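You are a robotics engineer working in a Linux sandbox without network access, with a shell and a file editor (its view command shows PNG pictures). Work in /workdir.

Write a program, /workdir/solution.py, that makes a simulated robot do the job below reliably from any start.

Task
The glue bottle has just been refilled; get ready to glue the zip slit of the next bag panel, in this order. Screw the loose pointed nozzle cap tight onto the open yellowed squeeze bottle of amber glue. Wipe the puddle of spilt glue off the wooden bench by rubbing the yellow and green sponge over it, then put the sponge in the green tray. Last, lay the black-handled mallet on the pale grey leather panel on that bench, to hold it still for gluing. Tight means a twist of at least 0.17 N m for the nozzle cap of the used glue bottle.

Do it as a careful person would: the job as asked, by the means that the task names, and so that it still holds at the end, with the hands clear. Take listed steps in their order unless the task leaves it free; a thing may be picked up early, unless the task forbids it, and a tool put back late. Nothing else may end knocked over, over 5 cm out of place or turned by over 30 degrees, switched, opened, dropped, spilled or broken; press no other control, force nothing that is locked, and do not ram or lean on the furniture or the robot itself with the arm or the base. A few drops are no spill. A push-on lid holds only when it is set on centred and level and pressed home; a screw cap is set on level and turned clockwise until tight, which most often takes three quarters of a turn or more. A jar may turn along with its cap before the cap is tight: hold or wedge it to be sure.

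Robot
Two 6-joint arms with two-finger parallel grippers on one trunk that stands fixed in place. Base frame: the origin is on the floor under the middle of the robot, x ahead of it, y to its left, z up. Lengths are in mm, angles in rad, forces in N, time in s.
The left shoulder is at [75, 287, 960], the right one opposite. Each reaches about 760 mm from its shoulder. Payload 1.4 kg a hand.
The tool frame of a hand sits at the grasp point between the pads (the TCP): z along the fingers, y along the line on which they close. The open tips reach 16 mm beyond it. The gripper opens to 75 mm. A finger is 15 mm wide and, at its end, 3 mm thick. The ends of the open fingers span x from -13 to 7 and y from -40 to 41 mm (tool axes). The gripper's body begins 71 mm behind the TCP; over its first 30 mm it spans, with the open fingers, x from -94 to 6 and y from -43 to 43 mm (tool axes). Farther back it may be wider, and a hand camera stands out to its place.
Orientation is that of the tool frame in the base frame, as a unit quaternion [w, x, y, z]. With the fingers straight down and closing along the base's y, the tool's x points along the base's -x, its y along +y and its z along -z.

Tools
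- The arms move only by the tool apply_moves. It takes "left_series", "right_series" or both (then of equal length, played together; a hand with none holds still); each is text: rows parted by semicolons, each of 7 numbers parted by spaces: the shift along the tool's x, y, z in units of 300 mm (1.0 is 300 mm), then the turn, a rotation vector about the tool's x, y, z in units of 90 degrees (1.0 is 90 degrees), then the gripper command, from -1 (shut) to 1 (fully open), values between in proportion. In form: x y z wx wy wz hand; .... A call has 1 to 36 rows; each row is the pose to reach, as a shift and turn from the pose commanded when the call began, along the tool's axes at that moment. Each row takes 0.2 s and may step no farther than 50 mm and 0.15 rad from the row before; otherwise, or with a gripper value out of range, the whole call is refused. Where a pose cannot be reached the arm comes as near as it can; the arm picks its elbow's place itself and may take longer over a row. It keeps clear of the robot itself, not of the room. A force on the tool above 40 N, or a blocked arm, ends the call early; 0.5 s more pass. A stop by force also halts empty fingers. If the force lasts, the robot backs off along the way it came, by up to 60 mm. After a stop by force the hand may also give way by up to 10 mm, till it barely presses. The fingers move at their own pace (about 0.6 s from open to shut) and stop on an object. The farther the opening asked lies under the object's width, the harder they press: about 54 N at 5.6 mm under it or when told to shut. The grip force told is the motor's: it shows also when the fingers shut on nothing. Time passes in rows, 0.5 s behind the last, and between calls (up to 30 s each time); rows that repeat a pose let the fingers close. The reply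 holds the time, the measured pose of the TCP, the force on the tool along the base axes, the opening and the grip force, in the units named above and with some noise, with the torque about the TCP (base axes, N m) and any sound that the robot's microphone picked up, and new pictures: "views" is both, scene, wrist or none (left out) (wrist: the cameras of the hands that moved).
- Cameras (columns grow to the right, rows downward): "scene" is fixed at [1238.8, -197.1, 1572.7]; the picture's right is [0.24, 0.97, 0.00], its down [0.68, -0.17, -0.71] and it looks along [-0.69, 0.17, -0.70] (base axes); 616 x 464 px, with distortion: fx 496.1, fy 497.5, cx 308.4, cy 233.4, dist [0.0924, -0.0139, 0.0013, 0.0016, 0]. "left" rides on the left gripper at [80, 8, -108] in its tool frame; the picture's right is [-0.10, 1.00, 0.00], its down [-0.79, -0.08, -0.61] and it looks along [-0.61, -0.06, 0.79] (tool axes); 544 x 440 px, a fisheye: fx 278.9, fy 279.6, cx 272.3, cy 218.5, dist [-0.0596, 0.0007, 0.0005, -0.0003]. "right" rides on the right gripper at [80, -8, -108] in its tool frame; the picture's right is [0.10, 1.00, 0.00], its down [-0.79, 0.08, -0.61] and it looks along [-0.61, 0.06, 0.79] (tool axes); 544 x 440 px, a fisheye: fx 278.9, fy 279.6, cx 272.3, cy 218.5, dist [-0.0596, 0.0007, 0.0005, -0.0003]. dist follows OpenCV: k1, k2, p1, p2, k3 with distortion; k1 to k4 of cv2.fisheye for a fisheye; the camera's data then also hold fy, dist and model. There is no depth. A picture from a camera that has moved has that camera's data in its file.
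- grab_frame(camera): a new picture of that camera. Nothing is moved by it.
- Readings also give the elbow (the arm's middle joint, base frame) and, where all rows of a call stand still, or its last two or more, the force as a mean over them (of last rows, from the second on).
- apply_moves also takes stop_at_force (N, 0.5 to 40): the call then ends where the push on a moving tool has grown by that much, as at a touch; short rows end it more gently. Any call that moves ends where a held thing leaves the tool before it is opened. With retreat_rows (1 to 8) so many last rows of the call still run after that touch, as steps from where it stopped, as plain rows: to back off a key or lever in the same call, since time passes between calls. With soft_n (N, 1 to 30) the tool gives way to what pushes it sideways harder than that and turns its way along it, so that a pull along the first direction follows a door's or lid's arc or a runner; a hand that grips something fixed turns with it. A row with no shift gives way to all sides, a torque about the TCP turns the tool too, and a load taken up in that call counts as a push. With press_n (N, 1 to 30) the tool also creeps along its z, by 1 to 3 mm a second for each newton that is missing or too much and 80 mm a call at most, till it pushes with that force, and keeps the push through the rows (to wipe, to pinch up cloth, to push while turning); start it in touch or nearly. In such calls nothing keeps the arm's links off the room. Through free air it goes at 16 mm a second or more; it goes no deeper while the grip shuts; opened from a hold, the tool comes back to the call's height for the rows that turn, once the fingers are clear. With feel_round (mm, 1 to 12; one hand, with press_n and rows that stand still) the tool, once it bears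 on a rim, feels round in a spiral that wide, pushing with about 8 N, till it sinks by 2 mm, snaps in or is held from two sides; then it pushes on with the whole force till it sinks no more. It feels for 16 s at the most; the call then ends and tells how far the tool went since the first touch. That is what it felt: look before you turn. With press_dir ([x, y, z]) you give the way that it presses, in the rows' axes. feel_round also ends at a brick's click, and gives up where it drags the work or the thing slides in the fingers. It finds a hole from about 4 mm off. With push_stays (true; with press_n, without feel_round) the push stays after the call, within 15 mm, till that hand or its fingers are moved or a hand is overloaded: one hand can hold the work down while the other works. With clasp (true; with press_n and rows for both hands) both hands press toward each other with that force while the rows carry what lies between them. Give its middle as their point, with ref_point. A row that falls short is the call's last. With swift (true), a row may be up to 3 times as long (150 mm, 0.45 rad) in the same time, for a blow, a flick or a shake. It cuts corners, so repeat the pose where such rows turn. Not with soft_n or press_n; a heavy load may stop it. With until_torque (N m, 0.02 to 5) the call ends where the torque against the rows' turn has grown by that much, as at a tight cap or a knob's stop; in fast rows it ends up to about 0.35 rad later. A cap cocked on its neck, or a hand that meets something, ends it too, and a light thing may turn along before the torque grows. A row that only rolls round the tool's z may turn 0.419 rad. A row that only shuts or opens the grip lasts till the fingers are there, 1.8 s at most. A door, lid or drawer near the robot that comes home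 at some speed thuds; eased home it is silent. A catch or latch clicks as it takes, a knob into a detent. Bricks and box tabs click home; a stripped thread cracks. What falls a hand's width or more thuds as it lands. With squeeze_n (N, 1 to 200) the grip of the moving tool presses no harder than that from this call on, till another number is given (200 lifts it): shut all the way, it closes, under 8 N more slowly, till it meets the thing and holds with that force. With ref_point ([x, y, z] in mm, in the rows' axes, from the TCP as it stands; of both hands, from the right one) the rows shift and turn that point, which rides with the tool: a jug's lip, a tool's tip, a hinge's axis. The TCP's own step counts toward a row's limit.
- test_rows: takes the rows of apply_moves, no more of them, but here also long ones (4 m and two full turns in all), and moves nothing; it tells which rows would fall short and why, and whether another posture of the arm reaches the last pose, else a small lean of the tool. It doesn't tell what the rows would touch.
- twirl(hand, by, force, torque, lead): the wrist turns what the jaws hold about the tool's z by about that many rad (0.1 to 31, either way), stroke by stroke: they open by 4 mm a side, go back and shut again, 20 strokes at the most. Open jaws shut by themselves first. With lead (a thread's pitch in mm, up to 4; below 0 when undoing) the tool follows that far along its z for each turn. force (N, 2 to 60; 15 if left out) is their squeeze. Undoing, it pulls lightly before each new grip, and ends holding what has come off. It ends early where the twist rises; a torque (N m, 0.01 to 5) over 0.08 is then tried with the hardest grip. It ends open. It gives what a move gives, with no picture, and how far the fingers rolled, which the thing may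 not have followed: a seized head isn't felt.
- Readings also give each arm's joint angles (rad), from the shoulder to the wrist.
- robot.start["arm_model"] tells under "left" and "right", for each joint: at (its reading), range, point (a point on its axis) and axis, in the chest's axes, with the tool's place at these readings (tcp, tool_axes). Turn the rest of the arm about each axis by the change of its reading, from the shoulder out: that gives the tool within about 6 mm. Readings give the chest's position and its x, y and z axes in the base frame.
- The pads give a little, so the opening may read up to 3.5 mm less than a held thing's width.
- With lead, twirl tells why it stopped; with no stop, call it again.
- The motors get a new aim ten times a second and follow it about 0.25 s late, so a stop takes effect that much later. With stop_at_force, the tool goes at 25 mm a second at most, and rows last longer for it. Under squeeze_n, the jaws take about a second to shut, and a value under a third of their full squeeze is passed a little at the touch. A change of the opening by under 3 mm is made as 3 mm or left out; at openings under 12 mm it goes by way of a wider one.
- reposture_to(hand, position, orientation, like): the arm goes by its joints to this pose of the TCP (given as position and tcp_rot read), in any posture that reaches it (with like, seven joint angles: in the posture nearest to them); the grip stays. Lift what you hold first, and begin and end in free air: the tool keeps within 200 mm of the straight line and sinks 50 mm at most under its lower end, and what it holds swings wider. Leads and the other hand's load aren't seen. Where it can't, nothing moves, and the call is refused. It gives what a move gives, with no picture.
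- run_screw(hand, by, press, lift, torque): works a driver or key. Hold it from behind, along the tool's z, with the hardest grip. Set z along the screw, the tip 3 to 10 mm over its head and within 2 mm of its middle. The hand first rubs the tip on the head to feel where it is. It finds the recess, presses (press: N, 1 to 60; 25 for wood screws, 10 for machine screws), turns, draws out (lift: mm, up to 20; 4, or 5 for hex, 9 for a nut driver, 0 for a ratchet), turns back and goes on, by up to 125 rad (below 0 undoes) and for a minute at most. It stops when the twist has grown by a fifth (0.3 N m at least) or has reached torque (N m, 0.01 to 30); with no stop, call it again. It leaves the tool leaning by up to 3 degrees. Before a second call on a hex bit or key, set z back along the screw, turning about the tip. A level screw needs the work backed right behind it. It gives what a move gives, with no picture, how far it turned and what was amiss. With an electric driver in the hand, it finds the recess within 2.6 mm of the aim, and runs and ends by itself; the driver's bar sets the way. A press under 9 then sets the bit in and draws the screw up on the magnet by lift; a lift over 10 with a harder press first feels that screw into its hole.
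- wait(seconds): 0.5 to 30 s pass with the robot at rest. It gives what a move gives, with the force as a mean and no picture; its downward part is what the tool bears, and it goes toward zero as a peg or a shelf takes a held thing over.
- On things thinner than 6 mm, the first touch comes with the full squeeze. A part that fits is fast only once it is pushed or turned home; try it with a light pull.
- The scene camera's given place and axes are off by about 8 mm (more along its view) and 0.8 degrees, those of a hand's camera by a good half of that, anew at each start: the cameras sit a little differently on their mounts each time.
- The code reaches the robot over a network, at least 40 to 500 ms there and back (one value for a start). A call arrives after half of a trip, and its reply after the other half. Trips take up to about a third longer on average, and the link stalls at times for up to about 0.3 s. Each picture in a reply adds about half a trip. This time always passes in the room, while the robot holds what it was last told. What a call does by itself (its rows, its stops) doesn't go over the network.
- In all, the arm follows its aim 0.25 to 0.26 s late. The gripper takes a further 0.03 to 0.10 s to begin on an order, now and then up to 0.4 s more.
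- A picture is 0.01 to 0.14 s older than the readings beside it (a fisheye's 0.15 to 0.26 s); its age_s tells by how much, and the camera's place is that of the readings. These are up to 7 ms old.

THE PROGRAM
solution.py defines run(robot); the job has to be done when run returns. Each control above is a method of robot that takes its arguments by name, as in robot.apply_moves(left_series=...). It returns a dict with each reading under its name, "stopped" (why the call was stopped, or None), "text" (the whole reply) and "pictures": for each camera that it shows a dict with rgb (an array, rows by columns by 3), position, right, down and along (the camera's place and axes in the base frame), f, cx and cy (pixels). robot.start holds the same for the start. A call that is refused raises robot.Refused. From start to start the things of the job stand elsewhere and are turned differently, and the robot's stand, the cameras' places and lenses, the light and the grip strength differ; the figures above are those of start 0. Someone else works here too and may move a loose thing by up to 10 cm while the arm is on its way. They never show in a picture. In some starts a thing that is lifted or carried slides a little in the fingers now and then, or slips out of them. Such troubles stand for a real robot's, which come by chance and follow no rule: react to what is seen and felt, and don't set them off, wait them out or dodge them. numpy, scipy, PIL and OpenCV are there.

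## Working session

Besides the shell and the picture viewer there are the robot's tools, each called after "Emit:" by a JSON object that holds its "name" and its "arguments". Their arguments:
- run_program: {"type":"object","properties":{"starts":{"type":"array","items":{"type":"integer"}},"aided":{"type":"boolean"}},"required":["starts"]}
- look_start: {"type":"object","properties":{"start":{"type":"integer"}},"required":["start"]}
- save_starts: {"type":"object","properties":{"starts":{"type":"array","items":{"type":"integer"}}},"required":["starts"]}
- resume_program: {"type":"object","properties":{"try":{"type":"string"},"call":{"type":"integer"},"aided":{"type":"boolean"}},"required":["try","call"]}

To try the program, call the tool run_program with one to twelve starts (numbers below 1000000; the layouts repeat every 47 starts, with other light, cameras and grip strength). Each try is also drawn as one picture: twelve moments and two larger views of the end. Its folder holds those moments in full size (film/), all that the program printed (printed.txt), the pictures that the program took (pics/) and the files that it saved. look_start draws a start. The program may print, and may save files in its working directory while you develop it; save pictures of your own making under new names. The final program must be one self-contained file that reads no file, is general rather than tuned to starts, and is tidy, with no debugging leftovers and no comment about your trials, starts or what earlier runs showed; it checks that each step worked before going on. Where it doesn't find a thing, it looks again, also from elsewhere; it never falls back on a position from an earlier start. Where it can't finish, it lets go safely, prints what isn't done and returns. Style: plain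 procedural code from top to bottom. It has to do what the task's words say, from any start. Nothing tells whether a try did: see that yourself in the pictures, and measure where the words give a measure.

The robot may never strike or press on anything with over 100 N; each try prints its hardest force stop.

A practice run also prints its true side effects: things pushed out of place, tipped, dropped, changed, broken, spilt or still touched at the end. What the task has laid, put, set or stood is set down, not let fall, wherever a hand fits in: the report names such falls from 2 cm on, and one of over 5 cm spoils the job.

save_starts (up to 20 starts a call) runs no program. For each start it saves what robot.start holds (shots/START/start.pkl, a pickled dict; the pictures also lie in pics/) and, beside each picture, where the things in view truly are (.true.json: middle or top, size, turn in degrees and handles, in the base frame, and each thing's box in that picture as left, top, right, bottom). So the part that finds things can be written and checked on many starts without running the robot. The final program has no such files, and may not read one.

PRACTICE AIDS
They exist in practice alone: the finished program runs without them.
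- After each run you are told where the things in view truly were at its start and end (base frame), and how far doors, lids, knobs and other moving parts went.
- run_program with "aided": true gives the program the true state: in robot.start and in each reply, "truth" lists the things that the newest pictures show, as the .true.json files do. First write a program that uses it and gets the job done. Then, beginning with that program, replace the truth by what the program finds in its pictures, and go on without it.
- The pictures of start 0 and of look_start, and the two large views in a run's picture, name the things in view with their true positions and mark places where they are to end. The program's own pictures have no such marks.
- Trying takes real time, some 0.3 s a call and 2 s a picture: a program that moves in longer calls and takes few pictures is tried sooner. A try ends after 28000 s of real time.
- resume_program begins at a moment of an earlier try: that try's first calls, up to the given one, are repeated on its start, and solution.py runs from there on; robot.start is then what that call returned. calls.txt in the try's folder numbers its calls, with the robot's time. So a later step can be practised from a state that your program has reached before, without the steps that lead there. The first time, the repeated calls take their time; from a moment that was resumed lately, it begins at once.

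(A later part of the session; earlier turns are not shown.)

```bash
cd /workdir && ls && wc -l src/*.py && cat build.sh && cat src/a_core.py
```

```text
__pycache__
build.sh
old
pics
runs
shots
solution.py
src
start0
tmp
  311 src/a_core.py
   96 src/b_body.py
  130 src/c_move.py
  144 src/d_look.py
   30 src/dev.py
   68 src/devrun.py
  339 src/e_find.py
   22 src/exp.py
   47 src/exp_cap.py
   23 src/exp_head.py
   62 src/exp_twist.py
  292 src/f_plan.py
  489 src/g_steps.py
   33 src/hook1.py
   25 src/hook2.py
 2111 total
cd /workdir; if [ "$1" = dev ]; then cat src/[a-g]_*.py src/dev.py src/devrun.py $2 > solution.py; else cat src/[a-g]_*.py > solution.py; fi; python -m py_compile solution.py
"""Cap the glue bottle, wipe up the spilt glue, and weight the leather panel with the mallet.

The arms' readings are some degrees off, so every picture is first located against the grain of
the bench top. All places below are in that bench map's frame (mm, close to the base frame).
"""
import contextlib
import copy
import functools
import heapq
import itertools
from types import SimpleNamespace

import cv2
import numpy as np
from scipy.optimize import least_squares, minimize
from scipy.spatial.distance import cdist
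from scipy.spatial.transform import Rotation

cv2.setNumThreads(1)

BENCH = 760.0                      # height of the bench top
UP = np.array([0.0, 0.0, 1.0])
FINGERS_DOWN = np.diag([-1.0, 1.0, -1.0])
JOINTS = [0, 1, 3, 4, 5, 6]        # the six real joints among the seven that are read
MIDDLE = np.array([0, 0.7, 1.3, 0.7, np.pi / 2, 0])    # their angles with the arm and hand straight ahead
OPEN_TIPS = np.array([[7.0, -39.3, 16.0], [7.0, 39.3, 16.0]])   # tool frame, corners facing the camera

CELL = 1.5                         # mm per cell of the bench map
MAP_X, MAP_Y = np.arange(230, 1020, CELL), np.arange(-780, 680, CELL)
MAP_XY = np.stack(np.meshgrid(MAP_X, MAP_Y, indexing="ij"), -1).astype(np.float32)

world = SimpleNamespace(robot=None, read={}, arms={}, scene=None, grain=None, weight=None, things={},
                        puddle=None, glue=None, tried=[], screwed=0.0)


class Trouble(Exception):
    """A step cannot be finished."""


# ---------------------------------------------------------------- geometry and cameras

def turn(vector):
    return Rotation.from_rotvec(vector).as_matrix()


def rotvec(R):
    return Rotation.from_matrix(R).as_rotvec()


def about_up(angle):
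    return np.array([[np.cos(angle), -np.sin(angle), 0], [np.sin(angle), np.cos(angle), 0], [0, 0, 1]])


def unit(v):
    return np.asarray(v, float) / (np.linalg.norm(v, axis=-1, keepdims=True) + 1e-12)


def heading(angle):
    return np.array([np.cos(angle), np.sin(angle)])


def direction(v):
    return np.arctan2(v[1], v[0])


def wrapped(angle, period=2 * np.pi):
    return (angle + period / 2) % period - period / 2


def spin(xy, angle):
    return np.asarray(xy)[..., :2] @ np.array([[np.cos(angle), np.sin(angle)], [-np.sin(angle), np.cos(angle)]])


def at(xy, height):
    """The point(s) at that height over the bench."""
    xy = np.asarray(xy)[..., :2]
    return np.concatenate([xy, np.full(xy.shape[:-1] + (1,), BENCH + height, np.float32)], -1)


def hand_axes(yaw, lean=0.0, toward=None):
    """Fingers down with the hand's body toward yaw, then tips swung out by lean toward a heading."""
    toward = yaw if toward is None else toward
    return turn(lean * np.array([np.sin(toward), -np.cos(toward), 0])) @ about_up(yaw) @ FINGERS_DOWN


def to_pixels(view, X):
    """Pixels of points given in the camera's own axes."""
    d = view.dist
    if view.fisheye:
        r = np.hypot(X[..., 0], X[..., 1]) + 1e-6
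        t = np.arctan2(r, X[..., 2])
        s = t * t
        k = t * (1 + s * (d[0] + s * (d[1] + s * (d[2] + s * d[3])))) / r
        x, y = X[..., 0] * k, X[..., 1] * k
    else:
        z = np.maximum(X[..., 2], 1.0)
        a, b = np.clip(X[..., 0] / z, -1.5, 1.5), np.clip(X[..., 1] / z, -1.5, 1.5)
        s = np.minimum(a * a + b * b, 1.5)
        k = 1 + s * (d[0] + s * (d[1] + s * d[4]))
        x = a * k + 2 * d[2] * a * b + d[3] * (s + 2 * a * a)
        y = b * k + d[2] * (s + 2 * b * b) + 2 * d[3] * a * b
    return np.stack([view.fx * x + view.cx, view.fy * y + view.cy], -1)


def project(view, X):
    X = np.asarray(X, np.float32)
    return to_pixels(view, (X - view.p.astype(np.float32)) @ view.R.astype(np.float32))


def sample(image, uv, outside=0.0):
    """The image's values at these pixels, interpolated."""
    flat = np.asarray(uv, np.float32).reshape(-1, 2)
    grid = np.resize(flat, (len(flat) // 1024 + 1, 1024, 2))
    out = cv2.remap(image, grid, None, cv2.INTER_LINEAR, borderMode=cv2.BORDER_CONSTANT, borderValue=(outside,) * 4)
    return out.reshape((-1,) + image.shape[2:])[:len(flat)].reshape(uv.shape[:-1] + image.shape[2:])


def on_bench(rays, p, R):
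    """Where rays (camera axes) from a camera at p, R meet the bench top."""
    v = rays @ R.T
    return p[:2] + v[:, :2] * ((BENCH - p[2]) / np.minimum(v[:, 2], -0.02))[:, None]


def rays_to(view, xy):
    return unit((at(xy, 0) - view.p) @ view.R)


def nudged(p, R, x):
    """A pose shifted by x[:3] and turned by x[3:], given as mm at a radius of 200 mm."""
    return p + x[:3], turn(x[3:] / 200) @ R


def pose_gap(p, R, p0, R0):
    return np.r_[p - p0, 200 * rotvec(R @ R0.T)]


def make_view(picture, name):
    """A picture with its lens, its pose as told, and its colours relative to the bench's."""
    u, _, vt = np.linalg.svd(np.array([picture["right"], picture["down"], picture["along"]], float).T)
    view = SimpleNamespace(name=name, rgb=picture["rgb"], p=np.array(picture["position"], float), R=u @ vt,
                           fx=picture["f"], fy=picture.get("fy", picture["f"]), cx=picture["cx"], cy=picture["cy"],
                           dist=[float(d) for d in picture.get("dist", [0] * 5)],
                           fisheye=picture.get("model") == "fisheye", located=False)
    soft = np.log(cv2.GaussianBlur(view.rgb.astype(np.float32), (0, 0), 0.8) + 6)
    red, yellow, light = soft[..., 0] - soft[..., 1], soft[..., 1] - soft[..., 2], soft[..., 1]
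    tan = (red > 0.03) & (red < 0.38) & (yellow > 0.2) & (yellow < 0.75) & (soft[..., 0] > np.log(120))
    if tan.sum() < 500:
        tan = light > np.median(light)
    view.red, view.yellow, view.light = (c - np.median(c[tan]) for c in (red, yellow, light))
    view.wood = (np.abs(view.red) < 0.07) & (np.abs(view.yellow) < 0.1) & (view.light > -0.5)
    return view


# ---------------------------------------------------------------- locating a camera by the bench's grain

def grain_of(view):
    """The bench's grain as this view shows it from above, and how finely it shows each cell."""
    X = at(MAP_XY, 0)
    uv = project(view, X)
    far2 = ((X - view.p.astype(np.float32)) ** 2).sum(-1)
    pixel = far2 / (view.fx * float(view.p[2] - BENCH))
    wood = cv2.erode(view.wood.astype(np.uint8), np.ones((5, 5), np.uint8)).astype(np.float32)
    seen = ((sample(wood, uv) > 0.9) & (pixel < 6)).astype(np.float32)
    grey = np.log(view.rgb.astype(np.float32).mean(2) + 4)
    grey = sample(cv2.GaussianBlur(grey, (0, 0), 0.6), uv) * seen
    fine, broad = (cv2.GaussianBlur(grey, (0, 0), s) / (cv2.GaussianBlur(seen, (0, 0), s) + 1e-6) for s in (0.9, 4))
    grain = (fine - broad) * seen
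    spread = 1.48 * np.median(np.abs(grain[seen > 0])) if seen.any() else 1.0
    grain = np.clip(grain / (spread + 1e-6), -3, 3)
    seen *= cv2.dilate(cv2.GaussianBlur(np.abs(grain), (0, 0), 1.5), np.ones((5, 5), np.uint8)) < 1.9   # no shadow rims
    return grain * seen, seen / (2 + pixel ** 2)


def match_grain(a, seen_a, b, seen_b, reach, stride=18):
    """Places in map a, and the places within reach cells of them where map b shows the same grain."""
    half = 15
    w = half + reach
    cover = [cv2.blur((s > 0).astype(np.float32), (2 * half + 1,) * 2) for s in (seen_a, seen_b)]
    pairs = []
    for i, j in itertools.product(range(w, a.shape[0] - w, stride), range(w, a.shape[1] - w, stride)):
        if cover[0][i, j] < 0.65 or cover[1][i, j] < 0.55:
            continue
        s = cv2.matchTemplate(b[i - w:i + w + 1, j - w:j + w + 1], a[i - half:i + half + 1, j - half:j + half + 1],
                              cv2.TM_CCORR_NORMED)
        m, n = np.unravel_index(s.argmax(), s.shape)
        if s[m, n] > 0.28 and min(m, n) > 0 and max(m, n) < 2 * reach:
            peak = [0.5 * (lo - hi) / (lo - 2 * s[m, n] + hi - 1e-9)
                    for lo, hi in ((s[m - 1, n], s[m + 1, n]), (s[m, n - 1], s[m, n + 1]))]
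            pairs.append([MAP_XY[i, j], MAP_XY[i, j] + CELL * (np.array([m, n]) + peak - reach)])
    pairs = np.array(pairs, float).reshape(-1, 2, 2)
    return pairs[:, 0], pairs[:, 1]


def fit_to_map(view, reach):
    """Move the view's pose till its grain lies on the map's. Tells whether that succeeded."""
    for k, cells in enumerate((reach, 5, 3)):
        here, there = match_grain(*grain_of(view), world.grain, world.weight, cells, 18 if k == 0 else 13)
        if len(here) < 10:
            return False
        if k == 0:
            _, agree = cv2.findHomography(here, there, cv2.RANSAC, 2.5, maxIters=4000)
            if agree is None or agree.sum() < max(9, 0.2 * len(here)):
                return False
            here, there = here[agree.ravel() > 0], there[agree.ravel() > 0]
        rays = rays_to(view, here)
        fit = least_squares(lambda x: np.r_[(on_bench(rays, *nudged(view.p, view.R, x)) - there).ravel(), 0.02 * x],
                            np.zeros(6), loss="soft_l1" if k == 0 else "cauchy", f_scale=0.7)
        view.p, view.R = nudged(view.p, view.R, fit.x)
    view.support = int((np.linalg.norm(fit.fun[:-6].reshape(-1, 2), axis=1) < 1.3).sum())
    return view.support >= max(16, 0.4 * len(here))


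def locate(view, widely=False):
    """Find the view's true pose from the one it has; widely, also from guesses some degrees away."""
    p, R = view.p, view.R
    guesses = sorted(itertools.product((0, -1, 1), repeat=3), key=np.linalg.norm) if widely else [(0, 0, 0)]
    for guess in guesses:
        view.p, view.R = p, turn(np.radians([3.5, 3.5, 5]) * guess) @ R
        if fit_to_map(view, 26 if widely else 14):
            view.located = True
            return True
    view.p, view.R = p, R
    return False


def add_to_map(view):
    grain, weight = grain_of(view)
    total = world.weight + weight
    world.grain = (world.grain * world.weight + grain * weight) / (total + 1e-9)
    world.weight = total


# ---------------------------------------------------------------- the arms' kinematics

def make_arm(name, start):
    model = start["arm_model"][name]
    C, c = np.array(start["chest axes"]).T, np.array(start["chest position"])
    u, _, vt = np.linalg.svd(C @ np.array(model["tool_axes"]).T)
    arm = SimpleNamespace(name=name, zero=np.array(model["at"])[JOINTS], limits=np.array(model["range"])[JOINTS],
                          points=np.array(model["point"])[JOINTS] @ C.T + c,
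                          axes=unit(np.array(model["axis"])[JOINTS] @ C.T), tcp=C @ model["tcp"] + c, tool=u @ vt,
                          bias=np.zeros(6), grip=1.0, load=None, burden=0.0, adrift=False)
    p, arm.middle_axes, points, axes = chain(arm, MIDDLE)
    wrist = points[5] + axes[5] * ((points[4] - points[5]) @ axes[5])
    arm.wrist = (wrist - p) @ arm.middle_axes
    arm.senses = np.sign(np.r_[axes[0, 2], axes[1:4, 1], axes[4] @ arm.middle_axes[:, 0], axes[5] @ arm.middle_axes[:, 2]])
    arm.links = np.diff([x - points[0, 0] - 1j * z for x, _, z in (*points[1:4], wrist)], prepend=0)   # in the arm's plane
    arm.aim, arm.aimed, arm.trail = read_pose(arm), read_joints(arm), np.zeros(6)
    view = make_view(start["pictures"][name], name)
    arm.lens_p, arm.lens_R = arm.aim[1].T @ (view.p - arm.aim[0]), arm.aim[1].T @ view.R
    return arm


def chain(arm, q):
    """The tool's place and axes at these joint angles, and each joint's point and axis."""
    R, t, points, axes = np.eye(3), np.zeros(3), [], []
    for step, point, axis in zip(turn(arm.axes * (q - arm.zero)[:, None]), arm.points, arm.axes):
        points.append(R @ point + t)
        axes.append(R @ axis)
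        t, R = t + R @ (point - step @ point), R @ step
    return R @ arm.tcp + t, R @ arm.tool, np.array(points), np.array(axes)


def bearing(arm, p):
    return direction(p[:2] - arm.points[0, :2])


def joints_for(arm, p, R, margin=0.06):
    """True joint angles for a pose, elbow up and clear of the limits, or None."""
    wrist = p + R @ arm.wrist
    yaw = bearing(arm, wrist)
    M = arm.middle_axes.T @ about_up(-yaw) @ R
    pitch, swing, roll = np.arctan2(M[0, 2], M[2, 2]), np.arcsin(np.clip(-M[1, 2], -1, 1)), np.arctan2(M[1, 0], M[1, 1])
    shoulder, upper, fore, last = arm.links
    span = np.linalg.norm((wrist - arm.points[0])[:2]) - 1j * wrist[2] - shoulder - last * np.exp(1j * pitch)
    cosine = (abs(span) ** 2 - abs(upper) ** 2 - abs(fore) ** 2) / (2 * abs(upper * fore))
    if abs(cosine) > 1:
        return None
    elbow = np.arccos(cosine) - np.angle(fore / upper)
    lift = np.angle(span / (upper + fore * np.exp(1j * elbow)))
    q = MIDDLE + arm.senses * [yaw, lift, elbow, wrapped(pitch - lift - elbow), swing, roll]
    inside = (q > arm.limits[:, 0] + arm.bias + margin) & (q < arm.limits[:, 1] + arm.bias - margin)
    return q if inside.all() and q[2] > 0.38 else None


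def read_joints(arm):
    return np.array(world.read[arm.name + "_joint angles"])[JOINTS]


def true_joints(arm):
    return read_joints(arm) + arm.bias


def read_pose(arm):
    w, x, y, z = world.read[arm.name + "_tcp_rot"]
    return np.array(world.read[arm.name + "_position"]), Rotation.from_quat([x, y, z, w]).as_matrix()


def tool_pose(arm):
    """Where the tool truly is: the reading, corrected by the joints' known bias."""
    q = read_joints(arm)
    p, R = chain(arm, q + arm.bias)[:2]
    return read_pose(arm)[0] + p - chain(arm, q)[0], R


def camera_pose(arm, p, R):
    return p + R @ arm.lens_p, R @ arm.lens_R


def opening(arm):
    return world.read[arm.name + "_opening"]
```

```bash
cd /workdir && cat src/g_steps.py
```

```text
# ---------------------------------------------------------------- taking and putting

# The squeeze in N for each thing, and the least and most opening in mm that tell it is properly held.
GRIPS = {"cap": (60, 27.5, 34), "bottle": (20, 50, 68), "sponge": (15, 22, 62), "mallet": (200, 9, 34)}
MALLET_WEIGHT = 4.0


def look_both(arm):
    """Views from the hand's camera and the scene's; from the hand's alone if it cannot be located."""
    view = look(arm)
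    return [view, look_from_scene()] if view.located else [view]


def look_for(arm, name):
    """Look for a thing again. Tells how much has changed round the hand, in mm."""
    return check_on(name, look_both(arm))


def lower(arm, grasp, place, heights):
    """Steer down over a place, unless something stops the hand. Tells by how many mm the tool ends over its goal."""
    before = np.inf
    for height in heights:
        steer(arm, *pose_for(grasp, place, height))
        above = tool_pose(arm)[0][2] - pose_for(grasp, place, height)[0][2]
        if above > max(8, before + 3):
            break
        before = above
    return tool_pose(arm)[0][2] - pose_for(grasp, place)[0][2]


def rise(arm, height=70):
    """Draw the hand straight up out of where it is, as far as the arm reaches."""
    poses = [raised(*tool_pose(arm), h) for h in (8, 20, 32, 45, 70) if h <= height]
    poses = list(itertools.takewhile(lambda pose: joints_for(arm, *pose, 0.02) is not None, poses))
    if poses:
        drive(arm, poses)


def holds(arm, name):
    return GRIPS[name][1] <= opening(arm) <= GRIPS[name][2]


def shut_on(arm, grasp):
    """Close the fingers on a thing, which from then on counts as part of the hand, held as the hand really stands."""
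    set_grip(arm, 0, GRIPS[grasp.name][0])
    thing, (p, R) = world.things.pop(grasp.name), tool_pose(arm)
    foot, tilt = (at(thing.xy, thing.base) - p) @ R, rotvec(pose_for(grasp, thing)[1].T @ R)[1]
    foot[1] = -grasp.p @ grasp.R[:, 1]
    arm.load, arm.source = copy.copy(grasp), thing
    arm.load.R = grasp.R @ turn([0, tilt, 0])
    arm.load.p = -arm.load.R @ foot
    if grasp.width and not holds(arm, grasp.name):
        let_go(arm, thing)
        world.tried.append(grasp)
        raise Trouble(f"the fingers did not close properly on the {grasp.name}")


def take(arm, name, choose):
    """Grasp a thing as choose() says, looking again on the way down in case it has been moved."""
    for _ in range(4):
        thing, grasp = known(name), choose()
        if not grasp:
            raise Trouble(f"the {arm.name} hand has no way to grasp the {name}")
        set_grip(arm, grasp.width)
        travel(arm, *pose_for(grasp, thing, 70))
        if look_for(arm, name) > 25 or pick_cost(arm, grasp, thing) == np.inf:
            continue
        lower(arm, grasp, thing, (55, 42))
        if look_for(arm, name) > 15:
            rise(arm, 32)
            continue
        if lower(arm, grasp, thing, (30, 20, 10, 4, 0, 0)) > (4 if name == "cap" else 6):
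            world.tried.append(grasp)
            raise Trouble(f"the fingers met something on the way down to the {name}")
        return shut_on(arm, grasp)
    raise Trouble(f"the {name} does not stay where it was seen")


def held_place(arm):
    """Where the held thing is, going by the tool's pose."""
    p, R = tool_pose(arm)
    Z = R @ arm.load.R.T
    foot = p - Z @ arm.load.p
    return make_place(foot[:2], direction(Z[:, 0]), foot[2] - BENCH)


def let_go(arm, place):
    """Open the fingers on a thing that stands at a place."""
    grasp, arm.load, arm.burden = arm.load, None, 0.0
    world.things[grasp.name] = SimpleNamespace(name=grasp.name, xy=place.xy, yaw=place.yaw * bool(SYMMETRY[grasp.name]), base=place.base)
    set_grip(arm, grasp.width)


def check_hold(arm):
    if not holds(arm, arm.load.name):
        raise Trouble(f"the {arm.load.name} has slipped in the fingers")


def set_down(arm, place):
    """Lower the held thing from over a place till it rests there, let go and draw back."""
    if lower(arm, arm.load, place, (50, 35, 20, 10, 4, 1)) > 20:
        raise Trouble(f"the {arm.load.name} met something on the way down")
    arm.burden = 0.0
    drive(arm, [pose_for(arm.load, place)], press=1)
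    now = held_place(arm)
    let_go(arm, make_place(now.xy, now.yaw, place.base))
    rise(arm)


def carry_over(arm, onto, choose, height=70):
    """Bring the held thing over the place that choose() gives on another thing, which may get moved meanwhile."""
    for _ in range(4):
        place = choose()
        if not place:
            raise Trouble(f"the {arm.load.name} cannot be brought to the {onto}")
        travel(arm, *pose_for(arm.load, place, height))
        check_hold(arm)
        if look_for(arm, onto) < 15:
            return choose() or place
    raise Trouble(f"the {onto} does not stay where it was seen")


def slide(arm, places):
    """Slide the held thing over the bench through these places, and leave it there."""
    grasp = arm.load
    poses = [pose_for(grasp, place) for place in places]
    drive(arm, [pose for a, b in zip(poses, poses[1:]) for pose in between(a, b, 14)], press=1, rub=2, step=14)
    steer(arm, *poses[-1])
    now = held_place(arm)
    let_go(arm, make_place(now.xy, now.yaw))
    rise(arm)
    look_for(arm, grasp.name)


def pick_up(arm, lifts, slides):
    """Take a thing by the best of the lifts, after sliding it over the bench if none is good where it lies."""
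    name, plan = lifts[0].name, SimpleNamespace(way=None)

    def choose():
        lift, cost = cheapest(lifts, lambda grasp: pick_cost(arm, grasp, known(name)))
        found = cost > lifts[0].cost + 5 and not known(name).base and best_slide(arm, lifts, slides)
        grasp, plan.way = found or (lift, None)
        return grasp

    for _ in range(5):
        take(arm, name, choose)
        if not plan.way:
            return
        slide(arm, plan.way)
    raise Trouble(f"the {name} could not be slid to where it can be lifted")


def usable(grasps, later_cost):
    """The grasps that can go on to do what is needed, with the cost of that added, best first."""
    for grasp in grasps:
        grasp.cost += later_cost(grasp)
    grasps = sorted((grasp for grasp in grasps if grasp.cost < np.inf), key=lambda grasp: grasp.cost)
    if not grasps:
        raise Trouble("no grasp reaches the place where the thing is needed")
    return [grasp for grasp in grasps if grasp.cost < grasps[0].cost + 5]


# ---------------------------------------------------------------- the cap

def cap_in_hand(arm, view):
    """Where a view from the hand shows the held cap's foot, in the tool's frame."""
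    p, R = view.p - view.R @ arm.lens_R.T @ arm.lens_p, view.R @ arm.lens_R.T
    frame = R @ arm.load.R.T
    return (fit_round([view], CAP, p - frame @ arm.load.p, 6, frame, frame.T[:2])[0] - p) @ R


def check_cap_on(views):
    if not find_cap_on_bottle(views):
        raise Trouble("the cap is not seen on the bottle")


def cap_stroke(arm, leans):
    """The hand's lean, its first yaw and the sweep of the best stroke for turning the cap on the bottle."""
    other = other_arm(arm)
    cost, lean, first, sweep = best_stroke({lean: bodies_round_cap(arm, lean) for lean in leans},
                                           twin_bodies(other, true_joints(other), own_balls(other)))
    if cost == np.inf:
        raise Trouble("there is no room to turn the cap")
    return lean, first, sweep


def find_neck(arm, place):
    """Lower the held cap over the bottle's neck, trying a little aside if it lands on the rim. Tells how high it sits."""
    middle = place.xy
    for aside in ((0, 0), (-2, 0), (2, 0), (0, 2), (0, -2), (-4, 0), (4, 0)):
        place.xy = middle + spin(aside, direction(-tool_pose(arm)[1][:, 0]))
        seat = lower(arm, arm.load, place, (22, 18, 15, 12, 8, 4, 2))
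        if seat < 9:
            return seat
        drive(arm, [pose_for(arm.load, place, 22)])
    raise Trouble("the cap did not go over the neck")


def set_cap_on(arm):
    """Put the cap on the bottle's neck and give it a first turn."""
    lean = cap_stroke(arm, (14, 24, 32))[0]
    pick_up(arm, cap_grasps(arm, [lean]), cap_grasps(arm, (-12, 0, 14, 30, 45)))
    grasp = arm.load
    gripped = cap_in_hand(arm, snap(arm))
    grasp.p = (grasp.p - grasp.R @ gripped) / 2
    rise(arm)

    def check_grasp(view):
        check_hold(arm)
        if np.linalg.norm(cap_in_hand(arm, view) - gripped) > 2.5:
            raise Trouble("the cap has slid in the fingers")

    def neck():
        return facing(grasp, known("bottle").xy, cap_stroke(arm, [lean])[1], CAP_FOOT)

    lower(arm, grasp, carry_over(arm, "bottle", neck, 34), (30, 26))
    view = look(arm)
    check_grasp(view)
    if refind("bottle", [view]) > 8:
        raise Trouble("the bottle has moved")
    start, sweep = neck(), min(3.3, cap_stroke(arm, [lean])[2])
    seat = find_neck(arm, start)
    check_grasp(snap(arm))
    turns = [make_place(start.xy, start.yaw - angle, CAP_FOOT + seat) for angle in np.arange(0, sweep, 0.1)]
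    drive(arm, [pose_for(grasp, turns[0])], press=12)
    drive(arm, [pose_for(grasp, place) for place in turns[1:]], press=12)
    drive(arm, [pose_for(grasp, turns[-1], -1)])
    let_go(arm, make_place(start.xy, 0, CAP_FOOT))
    world.screwed = sweep
    rise(arm, 45)


def hold_bottle(arm, other):
    """Grasp the bottle's body from the side. The camera cannot see the bench from there, so it looks from above first."""
    bottle = known("bottle")
    set_grip(arm, 75)
    for _ in range(4):
        grasp = best_hold(arm, other)
        if not grasp:
            raise Trouble("the left hand has no way to hold the bottle")
        yaw = direction(grasp.R[:, 2])
        poses = [(at(bottle.xy - back * heading(yaw), 190), hand_axes(yaw, np.radians(50))) for back in (150, 190, 230, 270)]
        travel(arm, *next((pose for pose in poses if joints_for(arm, *pose) is not None), poses[-1]))
        views = look_both(arm)
        if check_on("bottle", views) < 15:
            break
    check_cap_on(views)
    height = known("cap").base
    travel(arm, *pose_for(grasp, bottle, 70))
    lower(arm, grasp, bottle, (55, 42))
    check_cap_on([sort_pixels(snap(arm)), look_from_scene()])
    known("cap").base = height
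    world.tried.append(grasp)
    if lower(arm, grasp, bottle, (30, 20, 12, 5, 0, 0)) > 6:
        raise Trouble("the fingers met something on the way down to the bottle")
    set_grip(arm, 0, GRIPS["bottle"][0])
    if not holds(arm, "bottle"):
        raise Trouble("the fingers did not close properly on the bottle")


def read_twist(arm):
    """The torque against a clockwise turn, as the motors tell it."""
    return world.read[arm.name + "_torque"][2]


def screw_down(arm):
    """Turn the cap on the held bottle, stroke by stroke, till it resists with well over 0.17 N m."""
    lean, first, sweep = cap_stroke(arm, TURNING_LEANS)
    grasp, sweep, cap = cap_grasp(0, lean), min(sweep, 1.7), known("cap")

    def pose(angle, height=0.0):
        return pose_for(grasp, make_place(cap.xy, first - angle, CAP_FOOT), height)

    def swing(start, end, press=0.0):
        drive(arm, [pose(a) for a in np.linspace(start, end, 2 + int(abs(end - start) / 0.11))[1:]], press)

    def regrip(start, end):
        drive(arm, [pose(start)])
        set_grip(arm, 40)
        swing(start, end)
        steer(arm, *pose(end))
        set_grip(arm, 0, GRIPS["cap"][0])
        if not holds(arm, "cap"):
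            raise Trouble("the fingers did not close properly on the cap")

    set_grip(arm, grasp.width)
    travel(arm, *pose(0, 34))
    fit_upright(cap, look_both(arm), 8)
    if lower(arm, grasp, make_place(cap.xy, first, CAP_FOOT), (34, 24, 14, 6, 0, 0)) > 6:
        raise Trouble("the fingers met something on the way down to the cap")
    twists = []
    for start in np.arange(4) * sweep / 4:
        swing(start, start + sweep / 4)
        twists.append(read_twist(arm))
    angle, turned, twist = sweep, 0.0, 0.0
    while twist < 0.3:
        if turned > 4 * np.pi:
            raise Trouble("the cap turns without getting tight")
        if angle > sweep - 0.04:
            regrip(angle, 0)
            angle = 0.0
        step = min(0.3 if twist < 0.06 else 0.12 if twist < 0.15 else 0.05, 0.1 + turned, sweep - angle)
        swing(angle, angle + step, press=5)
        angle, turned, world.screwed = angle + step, turned + step, world.screwed + step
        twists.append(read_twist(arm))
        twist = twists[-1] - np.median(twists)
    if world.screwed < 1.5 * np.pi:
        while world.screwed > -1:
            regrip(angle, sweep)
            swing(sweep, 0)
            angle, world.screwed = 0.0, world.screwed - sweep
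        world.screwed = 0.0
        raise Trouble("the cap jammed too early and has been undone")
    drive(arm, [tool_pose(arm)])
    set_grip(arm, grasp.width)
    rise(arm, 32)


def tighten_cap():
    """Set the cap on with the right hand, and screw it down while the left one holds the bottle."""
    left, right = world.arms["left"], world.arms["right"]
    if not capped():
        set_cap_on(right)
    go_to_lookout(right)
    hold_bottle(left, right)
    screw_down(right)
    set_grip(left, 75)
    go_to_lookout(right)
    rise(left)
    go_to_lookout(left, 0)
    views = look_both(left)
    refind("bottle", views)
    check_cap_on(views)


# ---------------------------------------------------------------- the spill and the sponge

def hold_sponge(arm, later_cost):
    if not arm.load:
        pick_up(arm, usable(sponge_grasps([0]), later_cost), sponge_grasps((0, -12, 12, -24, 24)))
        rise(arm)
        check_hold(arm)


def rub(arm, lanes):
    """Press the sponge on the bench and rub it to and fro along each lane."""
    grasp = arm.load
    start = lanes[0][len(lanes[0]) // 2]
    travel(arm, *pose_for(grasp, start, 70))
    check_hold(arm)
    lower(arm, grasp, start, (45, 20, 8, 0))
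    for lane in lanes:
        middle = len(lane) // 2
        for stretch in (lane[middle::-1], lane, lane[:middle - 1:-1]):
            drive(arm, [pose_for(grasp, place) for place in stretch], press=4, rub=2)
            p, R = pose_for(grasp, stretch[-1])
            for _ in range(2):
                if np.linalg.norm((tool_pose(arm)[0] - p)[:2]) > 4:
                    steer(arm, np.r_[p[:2], tool_pose(arm)[0][2]], R)
    rise(arm)


def glue_left(arm):
    """The places of the puddle that still show glue, seen with the sponge drawn out of the way."""
    go_to_lookout(arm, 0)
    view = look(arm)
    shown = glue_shown([view] * view.located + [look_from_scene()], world.puddle)
    left = world.puddle[shown > 0.1]
    return left[(cdist(left, left) < 4.5).sum(1) > 4]


def wipe_spill():
    """Rub the sponge over the glue till the cameras show none."""
    arm = world.arms["left"]
    if world.puddle is None:
        raise Trouble("the puddle has not been found")
    shares = {}

    def later_cost(grasp):
        lean = round(grasp.R[2, 2], 2)
        if lean not in shares:
            shares[lean] = best_wipe(arm, grasp)[1]
        return 40 * (1 - shares[lean]) + best_spot_in_tray(arm, grasp)[1]

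    for _ in range(4):
        if not len(world.glue):
            return
        hold_sponge(arm, later_cost)
        lanes = best_wipe(arm, arm.load)[0]
        if not lanes:
            break
        rub(arm, lanes)
        world.glue = glue_left(arm)
    if len(world.glue) > 0.02 * len(world.puddle):
        raise Trouble("some glue is still on the bench")


def sponge_in_tray(views):
    """Whether any of the views shows the sponge's yellow foam inside the green tray."""
    xy = known("tray").xy + spin(lattice(0, 66, 2.0), known("tray").yaw)
    return any((votes([view], "foam", xy, 14) > 0.3).sum() > 80 for view in views)


def store_sponge():
    """Set the sponge down in the middle of the tray."""
    arm = world.arms["left"]
    if arm.load or "sponge" in world.things:
        hold_sponge(arm, lambda grasp: best_spot_in_tray(arm, grasp)[1])
        set_down(arm, carry_over(arm, "tray", lambda: best_spot_in_tray(arm, arm.load)[0]))
    views = [look(arm), look_from_scene()]
    go_to_lookout(arm)
    world.things.pop("sponge", None)
    if not sponge_in_tray(views + [look(arm)]):
        raise Trouble("the sponge is not in the tray")


# ---------------------------------------------------------------- the mallet

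def lay_mallet():
    """Lay the mallet along the panel."""
    arm = world.arms["right"]
    rests = rests_on_panel()
    pick_up(arm, usable(mallet_lifts(), lambda grasp: best_rest(arm, grasp, rests)[1]), mallet_slides())
    arm.burden = MALLET_WEIGHT
    rise(arm)
    check_hold(arm)
    set_down(arm, carry_over(arm, "panel", lambda: best_rest(arm, arm.load, rests_on_panel())[0]))
    go_to_lookout(arm, 1)
    views = [look(arm), look_from_scene()]
    go_to_lookout(arm)
    refind("panel", views)
    refind("mallet", views)
    if overhang(known("mallet")) > 12:
        raise Trouble("the mallet does not lie fully on the panel")


# ---------------------------------------------------------------- the job

def free_hand(arm):
    """Put back what the hand still holds, open it and draw it clear."""
    if arm.load and opening(arm) < 5:
        arm.load, arm.burden = None, 0.0
    if arm.load:
        rise(arm, 20)
        travel(arm, *pose_for(arm.load, arm.source, 70))
        set_down(arm, arm.source)
    else:
        set_grip(arm, min(75, max(46, opening(arm) + 16)))
        rise(arm, 45)
    go_to_lookout(arm)


def free_hands():
    """Free both hands; one that cannot be freed at once gets more turns after the other."""
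    waiting = [world.arms["right"], world.arms["left"]] * 3
    while waiting:
        arm = waiting.pop(0)
        with contextlib.suppress(Trouble, world.robot.Refused):
            free_hand(arm)
            waiting = [other for other in waiting if other is not arm]


def attempt(step):
    """Do a step. If it goes wrong, free the hands, look where everything is now and begin it again."""
    for tries_left in range(4, -1, -1):
        try:
            return step()
        except (Trouble, world.robot.Refused) as trouble:
            print(f"{trouble}; " + ("trying again" if tries_left else "giving up"))
            free_hands()
            if not tries_left:
                raise
            look_round()


def run(robot):
    world.robot = robot
    steps = [(tighten_cap, "screwing the cap tight"), (wipe_spill, "wiping up the glue"),
             (store_sponge, "putting the sponge in the tray"), (lay_mallet, "laying the mallet on the panel")]
    try:
        take_stock(survey())
        while steps:
            attempt(steps[0][0])
            steps.pop(0)
        print("Done: cap tight, spill wiped, sponge in the tray, mallet on the panel.")
    except (Trouble, robot.Refused) as trouble:
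        print(f"Stopped because {trouble}. Not done: {', '.join(text for _, text in steps)}.")
```

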